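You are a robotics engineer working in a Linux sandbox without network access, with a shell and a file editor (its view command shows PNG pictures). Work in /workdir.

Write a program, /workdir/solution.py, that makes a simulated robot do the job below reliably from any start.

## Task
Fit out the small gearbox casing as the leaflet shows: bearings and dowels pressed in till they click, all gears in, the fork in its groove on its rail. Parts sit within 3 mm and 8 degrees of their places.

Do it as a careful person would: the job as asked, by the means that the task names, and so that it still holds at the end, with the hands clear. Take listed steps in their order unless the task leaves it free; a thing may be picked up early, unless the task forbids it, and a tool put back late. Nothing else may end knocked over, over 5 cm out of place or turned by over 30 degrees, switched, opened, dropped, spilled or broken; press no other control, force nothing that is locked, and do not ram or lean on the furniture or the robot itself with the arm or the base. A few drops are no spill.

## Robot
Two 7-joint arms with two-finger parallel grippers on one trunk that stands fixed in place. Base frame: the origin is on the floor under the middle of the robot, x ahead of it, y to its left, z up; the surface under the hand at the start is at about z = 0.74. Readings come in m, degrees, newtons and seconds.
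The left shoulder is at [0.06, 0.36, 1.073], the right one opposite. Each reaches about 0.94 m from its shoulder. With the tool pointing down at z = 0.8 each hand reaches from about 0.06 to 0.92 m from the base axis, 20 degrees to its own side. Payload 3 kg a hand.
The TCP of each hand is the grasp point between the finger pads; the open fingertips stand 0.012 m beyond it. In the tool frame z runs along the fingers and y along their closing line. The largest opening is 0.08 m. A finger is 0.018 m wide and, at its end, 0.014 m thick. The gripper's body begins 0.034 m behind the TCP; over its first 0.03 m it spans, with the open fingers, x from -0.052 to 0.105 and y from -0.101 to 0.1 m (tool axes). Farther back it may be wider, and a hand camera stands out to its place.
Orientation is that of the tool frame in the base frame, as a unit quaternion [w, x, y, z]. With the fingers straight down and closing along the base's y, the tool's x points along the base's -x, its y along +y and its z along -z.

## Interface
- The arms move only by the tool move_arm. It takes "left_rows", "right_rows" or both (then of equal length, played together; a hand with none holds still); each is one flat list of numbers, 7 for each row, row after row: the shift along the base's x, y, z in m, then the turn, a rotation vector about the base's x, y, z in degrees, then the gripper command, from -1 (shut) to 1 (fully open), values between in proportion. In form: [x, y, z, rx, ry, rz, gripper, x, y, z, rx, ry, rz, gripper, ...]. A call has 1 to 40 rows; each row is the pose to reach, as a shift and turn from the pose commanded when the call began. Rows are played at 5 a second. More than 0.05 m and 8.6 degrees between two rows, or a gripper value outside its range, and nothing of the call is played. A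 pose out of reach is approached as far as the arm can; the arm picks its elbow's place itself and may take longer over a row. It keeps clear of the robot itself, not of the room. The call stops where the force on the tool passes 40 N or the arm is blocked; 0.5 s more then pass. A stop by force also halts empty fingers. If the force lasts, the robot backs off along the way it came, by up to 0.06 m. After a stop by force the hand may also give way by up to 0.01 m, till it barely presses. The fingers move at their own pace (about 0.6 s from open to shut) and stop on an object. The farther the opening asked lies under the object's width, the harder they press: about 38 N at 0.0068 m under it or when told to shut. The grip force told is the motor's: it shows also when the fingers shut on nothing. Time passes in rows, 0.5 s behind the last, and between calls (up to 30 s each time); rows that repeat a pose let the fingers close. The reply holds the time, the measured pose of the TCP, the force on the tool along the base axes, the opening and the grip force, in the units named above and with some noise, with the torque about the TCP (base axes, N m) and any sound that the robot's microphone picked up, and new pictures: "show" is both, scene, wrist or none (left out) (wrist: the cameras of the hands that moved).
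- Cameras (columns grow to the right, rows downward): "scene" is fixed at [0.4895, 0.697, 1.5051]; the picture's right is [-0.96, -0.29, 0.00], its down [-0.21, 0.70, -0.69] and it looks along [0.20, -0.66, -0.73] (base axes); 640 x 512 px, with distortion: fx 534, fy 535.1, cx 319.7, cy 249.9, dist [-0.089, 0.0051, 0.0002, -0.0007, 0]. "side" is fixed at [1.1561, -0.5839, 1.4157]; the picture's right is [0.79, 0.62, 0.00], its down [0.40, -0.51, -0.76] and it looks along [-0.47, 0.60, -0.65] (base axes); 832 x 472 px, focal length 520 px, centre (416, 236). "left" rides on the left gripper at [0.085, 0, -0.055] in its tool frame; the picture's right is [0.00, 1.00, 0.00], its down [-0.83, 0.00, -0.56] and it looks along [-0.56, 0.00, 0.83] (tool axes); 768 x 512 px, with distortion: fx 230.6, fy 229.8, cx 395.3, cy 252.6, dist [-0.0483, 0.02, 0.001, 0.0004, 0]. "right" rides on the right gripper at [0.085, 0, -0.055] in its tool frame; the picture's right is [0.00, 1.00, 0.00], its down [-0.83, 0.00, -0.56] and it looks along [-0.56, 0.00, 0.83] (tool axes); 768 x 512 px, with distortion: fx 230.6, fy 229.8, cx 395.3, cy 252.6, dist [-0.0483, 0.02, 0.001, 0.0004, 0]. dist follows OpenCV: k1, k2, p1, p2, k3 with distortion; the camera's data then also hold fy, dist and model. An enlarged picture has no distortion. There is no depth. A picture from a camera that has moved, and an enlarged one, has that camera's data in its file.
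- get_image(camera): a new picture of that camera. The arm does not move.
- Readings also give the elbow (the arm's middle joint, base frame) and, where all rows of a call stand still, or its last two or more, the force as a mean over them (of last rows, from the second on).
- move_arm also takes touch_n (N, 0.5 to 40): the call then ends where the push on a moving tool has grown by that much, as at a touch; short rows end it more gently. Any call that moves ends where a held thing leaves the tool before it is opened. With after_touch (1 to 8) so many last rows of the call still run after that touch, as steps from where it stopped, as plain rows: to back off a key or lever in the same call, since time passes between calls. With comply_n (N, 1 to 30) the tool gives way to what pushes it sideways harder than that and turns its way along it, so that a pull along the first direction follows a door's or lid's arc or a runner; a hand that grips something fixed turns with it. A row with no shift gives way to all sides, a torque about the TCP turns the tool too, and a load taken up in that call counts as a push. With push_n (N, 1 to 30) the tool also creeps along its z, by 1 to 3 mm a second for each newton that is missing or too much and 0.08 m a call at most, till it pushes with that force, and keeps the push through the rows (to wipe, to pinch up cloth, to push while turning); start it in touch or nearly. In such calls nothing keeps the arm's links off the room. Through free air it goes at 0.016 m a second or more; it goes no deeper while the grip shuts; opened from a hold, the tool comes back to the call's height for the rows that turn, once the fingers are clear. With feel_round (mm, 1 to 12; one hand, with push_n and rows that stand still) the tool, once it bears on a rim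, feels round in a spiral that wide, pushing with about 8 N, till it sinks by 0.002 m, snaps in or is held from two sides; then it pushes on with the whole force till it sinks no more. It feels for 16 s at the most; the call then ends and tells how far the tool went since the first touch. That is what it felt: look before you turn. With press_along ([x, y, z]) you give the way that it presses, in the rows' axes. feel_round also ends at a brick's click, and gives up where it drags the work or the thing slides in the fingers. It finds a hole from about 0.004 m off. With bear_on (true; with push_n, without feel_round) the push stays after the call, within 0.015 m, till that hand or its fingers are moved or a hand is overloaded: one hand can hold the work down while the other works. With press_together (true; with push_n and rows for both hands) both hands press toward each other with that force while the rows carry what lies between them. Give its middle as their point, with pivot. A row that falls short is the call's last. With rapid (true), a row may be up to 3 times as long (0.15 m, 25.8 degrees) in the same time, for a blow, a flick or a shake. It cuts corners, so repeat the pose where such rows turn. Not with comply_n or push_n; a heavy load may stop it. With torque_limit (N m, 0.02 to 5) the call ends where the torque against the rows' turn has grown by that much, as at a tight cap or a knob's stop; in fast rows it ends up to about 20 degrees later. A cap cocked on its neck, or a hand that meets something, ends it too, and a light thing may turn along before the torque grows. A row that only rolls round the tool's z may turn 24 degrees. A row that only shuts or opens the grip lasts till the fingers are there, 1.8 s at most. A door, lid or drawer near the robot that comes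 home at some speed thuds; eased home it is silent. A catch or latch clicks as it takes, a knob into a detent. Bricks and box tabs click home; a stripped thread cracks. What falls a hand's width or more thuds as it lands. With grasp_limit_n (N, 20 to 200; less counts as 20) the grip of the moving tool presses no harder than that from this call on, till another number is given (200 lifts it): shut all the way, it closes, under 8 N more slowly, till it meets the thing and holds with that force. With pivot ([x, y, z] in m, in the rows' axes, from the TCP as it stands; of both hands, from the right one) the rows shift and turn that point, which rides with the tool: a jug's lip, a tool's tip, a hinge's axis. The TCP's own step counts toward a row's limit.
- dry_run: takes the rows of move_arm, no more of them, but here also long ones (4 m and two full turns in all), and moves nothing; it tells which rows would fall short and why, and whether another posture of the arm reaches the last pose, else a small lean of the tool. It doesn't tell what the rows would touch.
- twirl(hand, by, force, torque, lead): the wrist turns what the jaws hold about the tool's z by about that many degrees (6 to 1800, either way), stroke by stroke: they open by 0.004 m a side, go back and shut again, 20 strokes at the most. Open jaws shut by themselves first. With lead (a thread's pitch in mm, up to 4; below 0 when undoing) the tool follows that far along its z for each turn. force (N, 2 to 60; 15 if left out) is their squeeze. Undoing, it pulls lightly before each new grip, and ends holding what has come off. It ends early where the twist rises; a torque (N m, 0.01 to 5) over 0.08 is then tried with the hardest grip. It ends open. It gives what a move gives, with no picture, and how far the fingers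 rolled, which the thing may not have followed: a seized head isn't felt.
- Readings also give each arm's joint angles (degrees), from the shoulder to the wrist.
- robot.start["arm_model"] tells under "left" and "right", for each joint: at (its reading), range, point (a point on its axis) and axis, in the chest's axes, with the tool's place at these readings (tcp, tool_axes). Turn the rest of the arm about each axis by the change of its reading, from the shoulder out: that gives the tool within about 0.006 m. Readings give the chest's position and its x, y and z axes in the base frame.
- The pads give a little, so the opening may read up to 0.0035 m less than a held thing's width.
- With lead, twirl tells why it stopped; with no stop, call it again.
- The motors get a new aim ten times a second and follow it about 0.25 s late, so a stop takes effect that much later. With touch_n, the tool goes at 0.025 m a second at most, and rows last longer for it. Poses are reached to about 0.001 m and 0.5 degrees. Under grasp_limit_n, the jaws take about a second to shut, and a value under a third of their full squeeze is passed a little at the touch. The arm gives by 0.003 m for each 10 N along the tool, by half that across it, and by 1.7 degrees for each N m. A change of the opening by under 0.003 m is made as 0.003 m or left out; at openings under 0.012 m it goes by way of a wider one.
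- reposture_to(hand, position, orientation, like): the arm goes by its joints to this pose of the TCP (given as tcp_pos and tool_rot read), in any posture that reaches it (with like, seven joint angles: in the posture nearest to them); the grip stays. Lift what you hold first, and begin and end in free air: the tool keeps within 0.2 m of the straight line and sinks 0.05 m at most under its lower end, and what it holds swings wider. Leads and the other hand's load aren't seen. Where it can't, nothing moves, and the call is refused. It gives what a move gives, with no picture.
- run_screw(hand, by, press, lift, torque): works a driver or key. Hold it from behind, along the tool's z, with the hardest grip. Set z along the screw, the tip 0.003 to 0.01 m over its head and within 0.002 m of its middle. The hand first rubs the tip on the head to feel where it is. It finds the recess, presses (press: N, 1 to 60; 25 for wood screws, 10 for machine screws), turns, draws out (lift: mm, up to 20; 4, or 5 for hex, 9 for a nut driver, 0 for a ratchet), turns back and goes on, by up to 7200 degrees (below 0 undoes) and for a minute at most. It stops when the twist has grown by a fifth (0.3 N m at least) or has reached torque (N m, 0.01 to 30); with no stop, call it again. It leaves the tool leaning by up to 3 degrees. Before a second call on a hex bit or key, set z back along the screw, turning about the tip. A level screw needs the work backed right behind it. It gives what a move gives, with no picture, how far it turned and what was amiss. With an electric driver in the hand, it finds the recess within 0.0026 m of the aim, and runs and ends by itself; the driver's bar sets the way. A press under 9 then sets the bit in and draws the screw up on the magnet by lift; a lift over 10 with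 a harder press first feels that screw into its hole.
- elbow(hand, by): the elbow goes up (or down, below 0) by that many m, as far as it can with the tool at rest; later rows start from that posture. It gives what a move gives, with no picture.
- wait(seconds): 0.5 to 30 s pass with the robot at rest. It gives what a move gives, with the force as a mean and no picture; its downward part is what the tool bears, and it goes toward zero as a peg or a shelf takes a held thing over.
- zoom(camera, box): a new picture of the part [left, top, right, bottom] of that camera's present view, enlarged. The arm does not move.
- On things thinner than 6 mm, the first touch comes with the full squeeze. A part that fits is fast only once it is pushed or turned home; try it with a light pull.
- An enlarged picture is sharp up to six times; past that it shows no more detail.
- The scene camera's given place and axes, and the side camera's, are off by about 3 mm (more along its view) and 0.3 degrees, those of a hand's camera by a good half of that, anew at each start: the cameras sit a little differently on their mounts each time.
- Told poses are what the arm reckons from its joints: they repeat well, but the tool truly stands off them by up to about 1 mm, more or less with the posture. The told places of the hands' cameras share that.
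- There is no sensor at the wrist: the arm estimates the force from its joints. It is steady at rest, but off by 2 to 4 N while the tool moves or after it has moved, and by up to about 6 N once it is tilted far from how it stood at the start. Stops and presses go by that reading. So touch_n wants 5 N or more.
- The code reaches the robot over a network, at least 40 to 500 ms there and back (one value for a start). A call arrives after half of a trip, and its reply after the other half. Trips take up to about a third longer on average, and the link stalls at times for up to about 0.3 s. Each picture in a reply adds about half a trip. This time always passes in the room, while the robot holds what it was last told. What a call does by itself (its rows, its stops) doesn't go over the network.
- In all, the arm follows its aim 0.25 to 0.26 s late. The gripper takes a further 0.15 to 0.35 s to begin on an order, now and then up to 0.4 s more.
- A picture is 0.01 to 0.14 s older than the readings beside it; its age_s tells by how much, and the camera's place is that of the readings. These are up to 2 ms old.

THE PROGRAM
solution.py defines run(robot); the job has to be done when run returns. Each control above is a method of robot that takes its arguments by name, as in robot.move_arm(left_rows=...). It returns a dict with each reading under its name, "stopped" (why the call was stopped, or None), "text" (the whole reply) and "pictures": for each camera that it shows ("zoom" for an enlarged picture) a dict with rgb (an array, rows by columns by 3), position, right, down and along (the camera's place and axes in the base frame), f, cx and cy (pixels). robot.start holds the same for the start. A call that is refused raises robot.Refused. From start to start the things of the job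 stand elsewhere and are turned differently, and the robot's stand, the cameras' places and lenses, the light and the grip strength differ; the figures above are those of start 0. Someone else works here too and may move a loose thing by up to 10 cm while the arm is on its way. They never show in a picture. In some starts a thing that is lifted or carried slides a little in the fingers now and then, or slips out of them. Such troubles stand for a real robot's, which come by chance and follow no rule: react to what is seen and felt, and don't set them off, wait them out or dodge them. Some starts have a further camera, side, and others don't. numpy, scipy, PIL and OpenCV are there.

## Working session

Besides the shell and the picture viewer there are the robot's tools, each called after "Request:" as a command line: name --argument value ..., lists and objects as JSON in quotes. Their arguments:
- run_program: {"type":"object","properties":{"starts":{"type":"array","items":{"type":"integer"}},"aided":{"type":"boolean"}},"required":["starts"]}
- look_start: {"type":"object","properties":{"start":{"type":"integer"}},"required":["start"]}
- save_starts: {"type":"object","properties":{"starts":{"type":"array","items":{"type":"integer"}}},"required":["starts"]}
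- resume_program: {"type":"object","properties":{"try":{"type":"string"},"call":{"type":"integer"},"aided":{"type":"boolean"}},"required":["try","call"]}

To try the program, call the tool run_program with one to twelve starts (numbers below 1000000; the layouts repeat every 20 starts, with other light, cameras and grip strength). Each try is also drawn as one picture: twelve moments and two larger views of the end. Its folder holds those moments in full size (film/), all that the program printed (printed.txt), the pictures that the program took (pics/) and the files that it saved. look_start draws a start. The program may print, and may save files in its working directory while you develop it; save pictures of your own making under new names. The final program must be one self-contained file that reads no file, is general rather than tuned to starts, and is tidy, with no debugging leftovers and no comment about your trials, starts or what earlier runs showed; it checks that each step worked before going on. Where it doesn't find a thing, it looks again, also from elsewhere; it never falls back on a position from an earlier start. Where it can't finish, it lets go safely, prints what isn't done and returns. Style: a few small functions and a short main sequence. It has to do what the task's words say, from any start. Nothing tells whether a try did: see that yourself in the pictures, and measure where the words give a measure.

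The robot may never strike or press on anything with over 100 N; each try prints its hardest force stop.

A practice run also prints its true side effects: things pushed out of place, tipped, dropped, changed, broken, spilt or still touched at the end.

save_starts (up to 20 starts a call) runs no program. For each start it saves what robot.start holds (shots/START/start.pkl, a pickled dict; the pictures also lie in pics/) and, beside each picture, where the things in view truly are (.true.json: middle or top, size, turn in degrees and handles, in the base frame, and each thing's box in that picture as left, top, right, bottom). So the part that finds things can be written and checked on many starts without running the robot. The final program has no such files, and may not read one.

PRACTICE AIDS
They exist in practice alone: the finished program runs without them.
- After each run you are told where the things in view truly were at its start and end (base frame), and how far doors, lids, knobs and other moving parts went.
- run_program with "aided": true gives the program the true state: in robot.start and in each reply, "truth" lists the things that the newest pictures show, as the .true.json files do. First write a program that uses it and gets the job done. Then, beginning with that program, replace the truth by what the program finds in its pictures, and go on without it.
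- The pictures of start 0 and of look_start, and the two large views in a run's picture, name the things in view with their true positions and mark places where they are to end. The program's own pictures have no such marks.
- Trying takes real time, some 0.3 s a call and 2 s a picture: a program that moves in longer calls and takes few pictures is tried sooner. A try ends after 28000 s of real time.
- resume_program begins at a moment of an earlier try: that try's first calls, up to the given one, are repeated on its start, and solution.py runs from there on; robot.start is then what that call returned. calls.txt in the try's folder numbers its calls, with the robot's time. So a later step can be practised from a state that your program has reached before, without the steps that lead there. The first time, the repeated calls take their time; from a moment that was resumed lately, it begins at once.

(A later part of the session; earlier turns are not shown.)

```bash
cd /workdir && ls && wc -l src/*.py && cat src/a_vision.py src/b_models.py
```

```text
__pycache__
am.py
ba.py
ba2.py
build.py
ccal.py
dev.py
drops.py
ds.py
dv.py
e1.py
e2.py
e3.py
e4.py
e5.py
e6.py
ed.py
edge.py
fcal.py
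fdiag.py
feval.pkl
feval.py
fix.pkl
fset.py
hev.py
ikfit.py
ins.py
ins2.py
ins3.py
lg.py
lib0.py
m1.png
m2.png
mont.py
mount19.npy
mount19b.npy
o1.txt
p1.txt
p2.txt
pcal.py
pics
runs
shots
show.sh
sol_014.py
solution.py
src
src_v1
src_v2
src_v3
src_v4
start0
t1.py
t2.py
t3.py
t4.py
t5.py
t6.py
t7.pkl
t7.py
t8.py
tab.py
tarm.py
tdet.py
tlay.py
tomo.py
tplan.py
x1.py
x2.py
x3.py
  280 src/a_vision.py
  211 src/b_models.py
  190 src/c_detect.py
  225 src/d_arm.py
  162 src/e_plan.py
  250 src/f_bench.py
  384 src/g_work.py
   36 src/h_main.py
   70 src/z_debug.py
 1808 total
"""Fits out the small gearbox casing. Lengths are in mm and angles in degrees, in the base frame."""
import contextlib
import functools
import itertools
import re
from typing import NamedTuple

import cv2
import numpy as np
from scipy.spatial.transform import Rotation

UP = np.array([0.0, 0.0, 1.0])
CAMERA_AT = np.array([85.0, 0.0, -55.0])
CAMERA_AXES = np.array([[0, 1, 0], [-0.82693, 0, -0.56231], [-0.56231, 0, 0.82693]])


def unit(v):
    return v / np.maximum(np.linalg.norm(v, axis=-1, keepdims=True), 1e-9)


def turn(rotvec):
    return Rotation.from_rotvec(np.array(rotvec, float), degrees=True).as_matrix()


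def leaning(heading, tilt):
    """The rotation that tilts z toward that heading."""
    return turn(heading * UP) @ turn((0, tilt, 0))


def apart(a, b):
    """The distance of two points, seen from above."""
    return float(np.hypot(a[0] - b[0], a[1] - b[1]))


class Trouble(Exception):
    """A step has not worked out."""


class Pose:
    """A rigid placement; calling it maps local points to the outer frame."""

    def __init__(self, pos=(0, 0, 0), rot=np.eye(3)):
        self.pos, self.rot = np.array(pos, float), np.array(rot, float)

    def __call__(self, pts):
        return np.asarray(pts, float) @ self.rot.T + self.pos

    def __mul__(self, other):
        return Pose(self(other.pos), self.rot @ other.rot)

    def inv(self):
        return Pose(-self.pos @ self.rot, self.rot.T)

    def shifted(self, by):
        return Pose(self.pos + by, self.rot)

    def raised(self, by):
        return self.shifted(by * UP)

    def angle_to(self, other):
        return float(np.degrees(Rotation.from_matrix(self.rot.T @ other.rot).magnitude()))

    @property
    def yaw(self):
        return float(np.degrees(np.arctan2(self.rot[1, 0], self.rot[0, 0])))

    @property
    def axis(self):
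        return self.rot[:, 2]

    @property
    def heading(self):
        return float(np.degrees(np.arctan2(self.rot[1, 2], self.rot[0, 2])))

    @property
    def tilt(self):
        return float(np.degrees(np.arccos(np.clip(self.rot[2, 2], -1, 1))))


def circle(r, z, weight=1, dark=0, x=0, y=0):
    """Edge samples: rows of point, tangent, weight and dark side (1 inside, -1 outside, 0 either)."""
    a = np.linspace(0, 2 * np.pi, int(np.clip(3 * r, 16, 64)), endpoint=False)
    c, s, one = np.cos(a), np.sin(a), np.ones_like(a)
    return np.c_[x + r * c, y + r * s, z * one, -s, c, 0 * a, weight * one, dark * one]


def line(a, b, weight=1, dark=0, step=2):
    a, b = np.array(a, float), np.array(b, float)
    n = max(1, round(np.linalg.norm(b - a) / step))
    return np.c_[a + np.outer((np.arange(n) + 0.5) / n, b - a), np.tile([*unit(b - a), weight, dark], (n, 1))]


def spaced(first, last, step):
    return np.linspace(first, last, 1 + int(np.ceil(abs(last - first) / step)))


def disc(radius, z, step, filled):
    return np.array([(r * np.cos(a), r * np.sin(a), z) for r in (spaced(0, radius, step) if filled else [radius])
                     for a in spaced(0, 2 * np.pi, step / max(r, 0.1))])


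def placed(edges, pose):
    return np.c_[pose(edges[:, :3]), edges[:, 3:6] @ pose.rot.T, edges[:, 6:]]


def contrast(change, dark):
    """How much a change of log colour looks like an edge with that dark side."""
    r, g, b = change[..., 0], change[..., 1], change[..., 2]
    mean = (r + g + b) / 3
    return np.sqrt(mean ** 2 + (r - g) ** 2 + (b - g) ** 2) * (mean * dark >= 0)


class View:
    """A picture without distortion and the camera that took it."""

    def __init__(self, picture, eye_fix=np.zeros(3)):
        self.rgb = np.ascontiguousarray(picture['rgb'])
        self.f, self.centre = picture['f'], np.array([picture['cx'], picture['cy']])
        self.axes = Rotation.from_matrix([picture[k] for k in ('right', 'down', 'along')]).as_matrix()
        rot = self.axes.T @ CAMERA_AXES
        self.tool = Pose(1000 * np.array(picture['position']) - rot @ CAMERA_AT, rot)
        self.eye = self.tool(CAMERA_AT + eye_fix)
        self.log = np.log(self.rgb.astype(np.float32) + 20)
        self.blurs = {}

    def project(self, pts):
        q = (pts - self.eye) @ self.axes.T
        return (self.centre + self.f * q[..., :2] / np.maximum(q[..., 2:], 1)).astype(np.float32)

    def scale(self, point):
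        """Pixels for each mm at that point."""
        return self.f / max((point - self.eye) @ self.axes[2], 1)

    def shows(self, pts):
        uv = self.project(pts)
        return np.all((uv > 3) & (uv < np.array(self.rgb.shape[1::-1]) - 4), axis=-1)

    def ground_point(self, uv, z):
        ray = np.append((np.array(uv) - self.centre) / self.f, 1) @ self.axes
        return self.eye + ray * (z - self.eye[2]) / min(ray[2], -1e-3)

    def blurred(self, sigma):
        level = max(0, round(2 * np.log2(sigma / 0.8)))
        if level not in self.blurs:
            self.blurs[level] = cv2.GaussianBlur(self.log, (0, 0), 0.8 * 2 ** (level / 2))
        return self.blurs[level]

    def colours(self):
        """How grey, red and bronze each pixel is, as against the wood around."""
        r, g, b = cv2.split(cv2.GaussianBlur(np.log(self.rgb.astype(np.float32) + 3), (0, 0), 1.2))
        warm = r - b - np.percentile((r - b)[::4, ::4], 70)
        red = np.clip((r - 2 * g + b - 0.3) / 0.3, 0, 1)
        dark = np.clip((np.median(g[::4, ::4]) - g - 0.6) / 0.3, 0, 0.5) * (1 - red)
        yellow = np.clip((g - b - np.median((g - b)[::4, ::4]) - 0.3) / 0.3, 0, 1) * (1 - red)
        return {'grey': np.maximum(np.clip((-warm - 0.13) / 0.15, 0, 1), dark), 'red': red,
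                'bronze': np.maximum(yellow, np.clip((g - np.log(205)) / 0.1, 0, 1), dtype=np.float32)}

    def sample(self, image, pts):
        return cv2.remap(image, self.project(pts), None, cv2.INTER_LINEAR, borderMode=cv2.BORDER_REPLICATE)

    def lengths(self, edges):
        """What share of its length each edge sample shows."""
        return np.linalg.norm(np.cross(edges[:, 3:6], unit(edges[:, :3] - self.eye)), axis=1)

    def find_edges(self, edges, reach):
        """For each edge sample: the way across it, how far off the picture's edge lies, and its clearness."""
        pts, tangents = edges[:, :3], edges[:, 3:6]
        across = unit(np.cross(pts - self.eye, tangents))
        scale = self.scale(pts.mean(0))
        step = max(reach / 5, 0.5 / scale)
        offsets = np.arange(-12, 13) * step
        blurred = self.blurred(0.8 * step * scale)
        rays = pts[:, None] + offsets[:, None] * across[:, None]
        profile = sum(self.sample(blurred, rays + k * tangents[:, None]) for k in (-0.4, 0, 0.4)) / 3
        slope = contrast(profile[:, 2:] - profile[:, :-2], edges[:, 7:])
        before, here, after = slope[:, :-2], slope[:, 1:-1], slope[:, 2:]
        clear = here / (here + 0.06) * (here >= before) * (here >= after)
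        best = np.arange(len(pts)), (clear * np.exp(-0.5 * (offsets[2:-2] / (6 * step)) ** 2)).argmax(1)
        nudge = 0.5 * (before - after)[best] / np.minimum((before - 2 * here + after)[best], -1e-6)
        return across, offsets[2:-2][best[1]] + step * np.clip(nudge, -1, 1), clear[best]

    def sweep(self, edges, reach):
        """The shift across the line of sight, within reach, that lays the edge samples best on the picture."""
        if len(edges) == 0:
            return np.zeros(3)
        middle = edges[:, :3].mean(0)
        step = max(reach / 10, 0.3)
        sight = unit(middle - self.eye)
        side = unit(np.cross(self.axes[1], sight))
        shifts = np.mgrid[-reach:reach + 0.01:step, -reach:reach + 0.01:step].reshape(2, -1).T
        shifts = shifts @ np.array([side, np.cross(sight, side)])
        across = step * 0.8 * unit(np.cross(edges[:, :3] - self.eye, edges[:, 3:6]))
        blurred = self.blurred(0.6 * step * self.scale(middle))
        pts = edges[:, :3] + shifts[:, None]
        slope = contrast(self.sample(blurred, pts + across) - self.sample(blurred, pts - across), edges[:, 7])
        return shifts[(slope / (slope + 0.25) @ edges[:, 6]).argmax()]

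    def visible(self, shape, pose, screens=()):
        """The shape's edge samples that are in the picture and not behind one of the screens."""
        edges = placed(shape.outline(pose.inv()(self.eye)), pose)
        edges = edges[self.shows(edges[:, :3])]
        for screen, at in screens:
            edges = edges[~screen.hides(at.inv()(edges[:, :3]), at.inv()(self.eye))]
        return edges


class Shape:
    """Upright cylinders (radius, foot, top, edge weight, x, y) with further edges drawn on them."""

    def __init__(self, solids, marks=(), dark=0):
        self.solids = np.array([(*s, 0, 0)[:6] for s in solids], float)
        self.dark = dark
        rims = [circle(r, z, w, 0, x, y) for r, *ends, w, x, y in self.solids if w for z in ends]
        self.edges = np.vstack([*rims, *marks])
        self.height = self.solids[:, 2].max()
        self.skin = np.vstack([circle(r, z, x=x, y=y)[:, :3] for r, foot, top, _, x, y in self.solids
                               for z in np.linspace(foot, top, 2 + int((top - foot) / 6))])

    def cloud(self, step):
        """Points all over the surface, about a step apart."""
        return np.vstack([(x, y, 0) + disc(r, z, step, filled=z in (foot, top)) for r, foot, top, _, x, y in self.solids
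                          for z in spaced(foot, top, step)])

    def hides(self, pts, eye):
        r, foot, top, _, x, y = self.solids.T[:, :, None]
        dx, dy, dz = (eye - pts).T + 1e-9
        px, py = pts[:, 0] - x, pts[:, 1] - y
        one, other = (foot + 0.1 - pts[:, 2]) / dz, (top - 0.1 - pts[:, 2]) / dz
        enter, leave = np.maximum(np.minimum(one, other), 0), np.minimum(np.maximum(one, other), 1)
        t = np.clip(-(px * dx + py * dy) / (dx * dx + dy * dy), enter, leave)
        return ((enter < leave) & (np.hypot(px + t * dx, py + t * dy) < r - 0.15)).any(0)

    def outline(self, eye):
        edges = [self.edges]
        for r, foot, top, weight, x, y in self.solids:
            away = np.hypot(eye[0] - x, eye[1] - y)
            if weight and away > r and top - foot > 3:
                for side in (-1, 1):
                    a = np.arctan2(eye[1] - y, eye[0] - x) + side * np.arccos(r / away)
                    at = x + r * np.cos(a), y + r * np.sin(a)
                    edges.append(line((*at, foot), (*at, top), weight, side * self.dark))
        edges = np.vstack(edges)
        return edges[~self.hides(edges[:, :3], eye)]


def fit(views, shape, pose, spread, frame=None, screens=(), reaches=(1.2, 0.7, 0.4, 0.3)):
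    """Refines a pose on the pictures' edges; spread says how far it may be off along and about the frame's axes.

    Returns the pose and the share of the shape's edges that the pictures bear out.
    """
    frame = frame or Pose(pose((0, 0, shape.height / 2)))
    now, x = pose, np.zeros(6)
    for reach in reaches:
        rows = []
        for view in views:
            edges = view.visible(shape, now, screens)
            if len(edges) > 5:
                across, off, clear = view.find_edges(edges, reach)
                lever = np.radians(np.cross(edges[:, :3] - frame.pos, across))
                slopes = np.c_[across @ frame.rot, lever @ frame.rot]
                blur = max(0.5 * reach, 0.7 / view.scale(frame.pos))
                rows.append(np.c_[slopes, off + slopes @ x, clear, edges[:, 6], blur / edges[:, 6]])
        if not rows:
            return pose, 0
        rows = np.vstack(rows)
        slopes, (off, clear, weight, slack) = rows[:, :6], rows[:, 6:].T
        for _ in range(5):
            agree = clear / (1 + ((off - slopes @ x) / slack) ** 2)
            weighted = slopes.T * agree / (2 * slack) ** 2
            x = np.linalg.solve(weighted @ slopes + np.diag(1 / np.square(spread)), weighted @ off)
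        now = frame * Pose(x[:3], turn(x[3:])) * frame.inv() * pose
    return now, float(agree @ weight / weight.sum())


def by_quality(result):
    return result[1]


def cheapest(options):
    return min(options, key=lambda option: option[0])


class Fork(Shape):
    """The selector fork: a hub, and a two-pronged plate that points along x."""

    HALF = [(8.5, 6.2), (23.5, 11), (34.5, 20), (50, 20), (50, 15.5), (46.5, 13.3), (37, 13.3), (28.5, 6), (28.5, 0)]
    UNDER, OVER = 12.6, 17.6

    def __init__(self):
        plate = [(r, self.UNDER, self.OVER, 0, x, k * y) for r, x, y in
                 ((6, 14, 0), (7.5, 21, 0), (3, 29, 11), (3, 35, 15.5), (3, 41, 16.6), (3, 47, 17)) for k in (1, -1)]
        corners = self.HALF + [(x, -y) for x, y in self.HALF[-2::-1]]
        self.rim = np.vstack([line((*a, 0), (*b, 0)) for a, b in zip(corners, corners[1:])])
        super().__init__([(10.35, 0.85, 27.1, 1)] + plate,
                         [circle(6.2, 28.1), circle(5.3, 27, dark=1), placed(self.rim, Pose(self.OVER * UP))])

    def outline(self, eye):
        facing = (np.cross(UP, self.rim[:, 3:6]) * (eye - self.rim[:, :3])).sum(1) > 0
        under = placed(self.rim[facing], Pose(self.UNDER * UP))
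        return np.vstack([super().outline(eye), under[~self.hides(under[:, :3], eye)]])


class Kind:
    """A kind of part.

    Its colour shows at the core's rings (radius, height, x). A good fit from afar reaches the usual quality. It can
    rest at the tilts given, and at the odd ones after a fall. It is gripped with the TCP at that height on its axis, where it has that width.
    """

    def __init__(self, name, shape, colour, core, usual, tilts, odd_tilts, grip, width, fill=0.7, two_way=False):
        self.name, self.shape, self.colour, self.usual = name, shape, colour, usual
        self.tilts, self.odd_tilts = tilts, odd_tilts
        self.grip, self.width, self.fill, self.two_way = grip, width, fill, two_way
        self.core = np.vstack([circle(r, z, x=x)[::3, :3] for r, z, x in [(*c, 0)[:3] for c in core]])
        self.rim = shape.skin[np.hypot(*shape.skin[:, :2].T).argmax()]
        self.cloud = shape.cloud(1.5)
        self.size, self.flat = np.ptp(self.cloud, axis=0).max(), shape.height < width


BIG_BEARING = Kind(
    'red bearing',
    Shape([(19.96, 0.8, 11, 0.6)], [circle(16.5, 11.1), circle(12, 11.25), circle(8.5, 11.25), circle(19.2, 12, 0.6)]),
    'red', core=[(14.2, 11.2)], usual=0.62, tilts=(0, 22, 45), odd_tilts=(68, 90),
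    grip=17.5, width=40, fill=0.4, two_way=True)
SMALL_BEARING = Kind(
    'small bearing',
    Shape([(15.95, 0.7, 9, 0.6)],
          [circle(13, 9.05, dark=1), circle(9, 9.25, dark=-1), circle(6, 9.25), circle(15.2, 10.05, 0.6)]),
    'grey', core=[(11, 9.2)], usual=0.6, tilts=(0, 22, 45), odd_tilts=(68, 90),
    grip=16.5, width=32, fill=0.4, two_way=True)
MAGNET = Kind(
    'ring magnet', Shape([(10.93, 0.8, 9.25, 1)], [circle(4.4, 9.25)], dark=1),
    'grey', core=[(8, 10)], usual=0.64, tilts=(0, 30), odd_tilts=(60, 90), grip=14.5, width=22, two_way=True)
REVERSE_GEAR = Kind(
    'reverse gear', Shape([(17, 0, 12, 0.3)], [circle(13, 12, dark=-1), circle(7.9, 12, dark=1), circle(5.3, 12)]),
    'grey', core=[(6.6, 12), (15, 12)], usual=0.68, tilts=(0, 22, 45), odd_tilts=(68, 90),
    grip=14.5, width=33.5, fill=0.4, two_way=True)
WHEEL = Kind(
    'final drive wheel',
    Shape([(8.1, 0, 19, 1), (11.5, 19, 22.5, 1), (39.3, 23.8, 37.9, 0.3), (12.95, 38.6, 47.2, 1),
           (9.03, 48.5, 70.5, 0.7)], [circle(8.15, 72, 0.7)]),
    'grey', core=[(20, 37), (34, 37)], usual=0.53, tilts=(0, 18, 38), odd_tilts=(9, 28, 55, 72, 90, 112, 134),
    grip=66, width=18, fill=0.6)
LAYSHAFT = Kind(
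    'layshaft',
    Shape([(5.6, 0, 19, 1), (7.5, 19, 22, 0), (13, 22.5, 39, 0.3), (29.3, 42.5, 53.1, 0.3), (6.97, 53.8, 74.4, 1)],
          [circle(6.15, 75.7)]),
    'grey', core=[(13, 50), (25, 44)], usual=0.51, tilts=(0, 20, 60), odd_tilts=(10, 33, 47, 75, 90, 114, 134),
    grip=70, width=14, fill=0.52)
DRIVE_SHAFT = Kind(
    'drive shaft',
    Shape([(5.6, 0, 19, 1), (8.5, 19, 39, 1), (16.9, 39, 53.9, 0.3), (9, 54, 59, 0), (17.95, 59.5, 62.9, 1),
           (12.5, 63, 72, 0.5), (17.95, 71.9, 75.1, 1), (7.47, 76.5, 100.5, 0.7)], [circle(6.65, 101.8, 0.7)]),
    'grey', core=[(12, 74), (3, 62), (3, 90)], usual=0.44, tilts=(0, 86), odd_tilts=(15, 30, 45, 60, 73, 100),
    grip=93, width=15, fill=0.5)
FORK = Kind(
    'selector fork', Fork(),
    'bronze', core=[(7, 26), (5, 16, 20), (1, 16, 26)], usual=0.55, tilts=(0, 18, 34), odd_tilts=(-18, -36, 55),
    grip=24, width=21, fill=0.5)
RAIL = Kind(
    'selector rail', Shape([(5, 1, 88.9, 1)], [circle(3.9, 0), circle(3.9, 90.4)]),
    'grey', core=[(2, 89)], usual=0.5, tilts=(0, 90), odd_tilts=(15, 30, 45, 60, 75), grip=86, width=10, two_way=True)
DOWEL = Kind(
    'dowel', Shape([(4.9, 0.95, 21.05, 1)], [circle(3.9, 0), circle(3.9, 22)], dark=1),
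    'grey', core=[(2, 6), (2, 16)], usual=0.55, tilts=(0, 90), odd_tilts=(30, 60), grip=18, width=10, two_way=True)
SHAFTS = (WHEEL, LAYSHAFT, DRIVE_SHAFT)

# The casing's frame lies on the table under the middle bearing seat, with y toward the big seat.
TABLE_Z = 740.0
BIG_SEAT, MIDDLE_SEAT, THIRD_SEAT = (0, 51.9), (0, -0.05), (0, -46.15)
RAIL_BOSS, POST, PIN = (0, -88.2), (34.03, -46.2), (-42.95, -22.1)
NEAR_BOSS, FAR_BOSS, RIBS = (-55.95, -104.15), (62.15, 85.7), [(-48, -95), (52, 80)]
LUGS = [(-75.8, -17.8), (-64, 42.35), (-40.3, 97.55), (17.15, 110.4), (69.6, 8.3), (71.4, -52.3), (36, -102.05),
        (-17.4, -119.2), (-59.4, -74.75)]
WALL = [(-71, -25), (-66, 10), (-58, 55), (-45, 82), (-20, 100), (5, 105), (28, 96), (45, 75), (53, 45), (60, 0),
        (66, -35), (58, -62), (30, -98), (10, -116), (-8, -118), (-25, -104), (-56, -66), (-68, -45)]
RINGS = [(BIG_SEAT, 20.25), (MIDDLE_SEAT, 16.27), (THIRD_SEAT, 16.27)]
CASING = Shape(
    [(9.5, 12, 71.3, 0, *RAIL_BOSS), (8, 12, 60.4, 0, *POST), (4.8, 60, 78, 0, *POST), (3.6, 28, 40, 0, *PIN)]
    + [(9.5, 12, 55.2, 0, *at) for at in (NEAR_BOSS, FAR_BOSS)] + [(6.5, 12, 55.5, 0, *at) for at in LUGS]
    + [(6, 12, 52, 0, *at) for at in RIBS] + [(r + 4, 20, 36, 0, *at) for at, r in RINGS],
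    [circle(r, z, weight, dark, *at) for places, z, outer, inner in (
        (LUGS, 55.65, 6.55, 3.1), ([NEAR_BOSS, FAR_BOSS], 55.3, 9.45, 5.33), ([RAIL_BOSS], 71.35, 9.5, 5.25))
     for at in places for r, weight, dark in ((outer, 0.7, 0), (inner, 1, 1))]
    + [circle(r + more, 36.2, weight, 0, *at) for at, r in RINGS for more, weight in ((0, 0.8), (4.05, 0.5))]
    + [circle(4.05, 78.6, 1, 0, *POST), circle(2.9, 40.25, 1, 0, *PIN)])
# The table's x and y limits. Then the same, with the height of the top, for the board and what is fixed on it.
TABLE = (-238, 400, -580, 590)
FIXTURES = [(-165, 95, -325, 315, 12), (-135, 65, 135, 305, 33), (-140, -50, -295, -255, 20),
            (50.5, 59.5, -284.5, -275.5, 26)]
# The leaflet: its foot's x (likely, nearest), y limits, lean and height.
LEAFLET = (150, 110, -350, 220, 0.73, 265)


class Seat(NamedTuple):
    """A place for a part in the casing's frame.

    The part's foot enters at the mouth's height and comes to rest at the foot's. A press fit goes further in from there.
    """

    name: str
    kind: Kind
    at: tuple
    foot: float
    mouth: float
    press: float = 0

    @property
    def pose(self):
        return Pose((*self.at, self.foot), turn(90 * UP))

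    @property
    def entry(self):
        return np.array([*self.at, self.mouth])


JOB = [Seat('red bearing', BIG_BEARING, BIG_SEAT, 28.7, 36.2, press=0.7),
       Seat('middle bearing', SMALL_BEARING, MIDDLE_SEAT, 30.7, 36.2, press=0.7),
       Seat('third bearing', SMALL_BEARING, THIRD_SEAT, 30.7, 36.2, press=0.7),
       Seat('ring magnet', MAGNET, PIN, 28, 40.2),
       Seat('final drive wheel', WHEEL, BIG_SEAT, 21.5, 40),
       Seat('layshaft', LAYSHAFT, MIDDLE_SEAT, 21.5, 40),
       Seat('reverse gear', REVERSE_GEAR, POST, 60.6, 78.6),
       Seat('drive shaft', DRIVE_SHAFT, THIRD_SEAT, 21.5, 40),
       Seat('selector fork', FORK, RAIL_BOSS, 71.8, 79),
       Seat('selector rail', RAIL, RAIL_BOSS, 32, 100),
       Seat('far dowel', DOWEL, FAR_BOSS, 49.3, 55.3, press=3.3),
       Seat('near dowel', DOWEL, NEAR_BOSS, 49.3, 55.3, press=3.3)]
# The holes in the board's blocks, and the places where a part can be stood to take it anew.
HOLES = [Seat('wheel hole', WHEEL, (-90, 250), 13.5, 33), Seat('rail hole', RAIL, (-95, 160), 12, 33)]
HOLES += [Seat('shaft hole', kind, at, 13.5, 33) for kind in (LAYSHAFT, DRIVE_SHAFT) for at in ((15, 170), (25, 260))]
STANDS = HOLES + [Seat('near boss', DOWEL, NEAR_BOSS, 49.3, 55.3)]
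HOLES += [Seat('dowel hole', DOWEL, (x, -275), 12, 20) for x in (-70, -120)]


def in_casing(pts, margin=0):
    """Which of these points of the casing's frame lie within its wall, seen from above."""
    corners = np.array(WALL, float)
    sides = unit(np.roll(corners, -1, 0) - corners)
    offsets = pts[..., None, :2] - corners
    return (sides[:, 0] * offsets[..., 1] - sides[:, 1] * offsets[..., 0] < margin).all(-1)


def on_bench(point):
    """Whether a part could lie at that point of the casing's frame: over the table and not on the leaflet."""
    x, y, _ = point
    x0, x1, y0, y1 = TABLE
    return x0 < x < x1 and y0 < y < y1 and not (x > LEAFLET[0] + 20 and LEAFLET[2] < y < LEAFLET[3])


def ground(casing, pts):
    """The height of what is fixed under these points."""
    local = casing.inv()(pts)
    x, y = local[..., 0], local[..., 1]
    height = 20.0 * in_casing(local)
    for x0, x1, y0, y1, top in FIXTURES:
        height = np.maximum(height, top * ((x0 <= x) & (x <= x1) & (y0 <= y) & (y <= y1)))
    return casing.pos[2] + height


class Blocks:
    """The board and what is fixed on it, as a shape that hides what stands down in its holes."""

    @staticmethod
    def hides(pts, _):
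        return pts[:, 2] < ground(Pose(), pts) - 3


def box_points(x0, x1, y1, z0, z1, step):
    """Points on the sides and the far end of a box in the tool frame that reaches from y = 0 to y1."""
    box = np.stack(np.meshgrid(spaced(x0, x1, step), spaced(0, y1, step), spaced(z0, z1, step)), -1).reshape(-1, 3)
    return box[((box == (x0, y1, z1)) | (box == (x1, y1, z1))).any(1)]


@functools.cache
def hand_points(opening):
    """Points on the hand in the tool frame: tapering fingers, body, the box on it, camera, its bracket and wrist."""
    finger = box_points(-9, 9, 14.5, -34, 12, 3)
    finger[:, 1] = opening / 2 + finger[:, 1] * (1 + (12 - finger[:, 2]) / 55)
    half = np.vstack([finger, box_points(-23, 23, 101, -110, -34, 10), box_points(-52, -23, 35, -110, -42, 10),
                      box_points(60, 105, 25, -90, -47, 10), box_points(23, 60, 20, -110, -60, 10),
                      box_points(-48, 48, 40, -260, -80, 16)])
    return np.vstack([half, half * (1, -1, 1)])


@functools.cache
def hand_screen(opening):
    """The hand as a shape that hides things from its camera."""
    finger = [(4.5, -6, 11, x, out) for out in (4, 10.5) for x in (-5, 5)] + [(11, -22, -6, 0, 13), (11, -36, -22, 0, 17)]
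    return Shape([(r, z0, z1, 0, x, k * (opening / 2 + out)) for k in (1, -1) for r, z0, z1, x, out in finger]
                 + [(24, -110, -34, 0, 0, y) for y in range(-80, 81, 20)], [circle(1, 0)])
```

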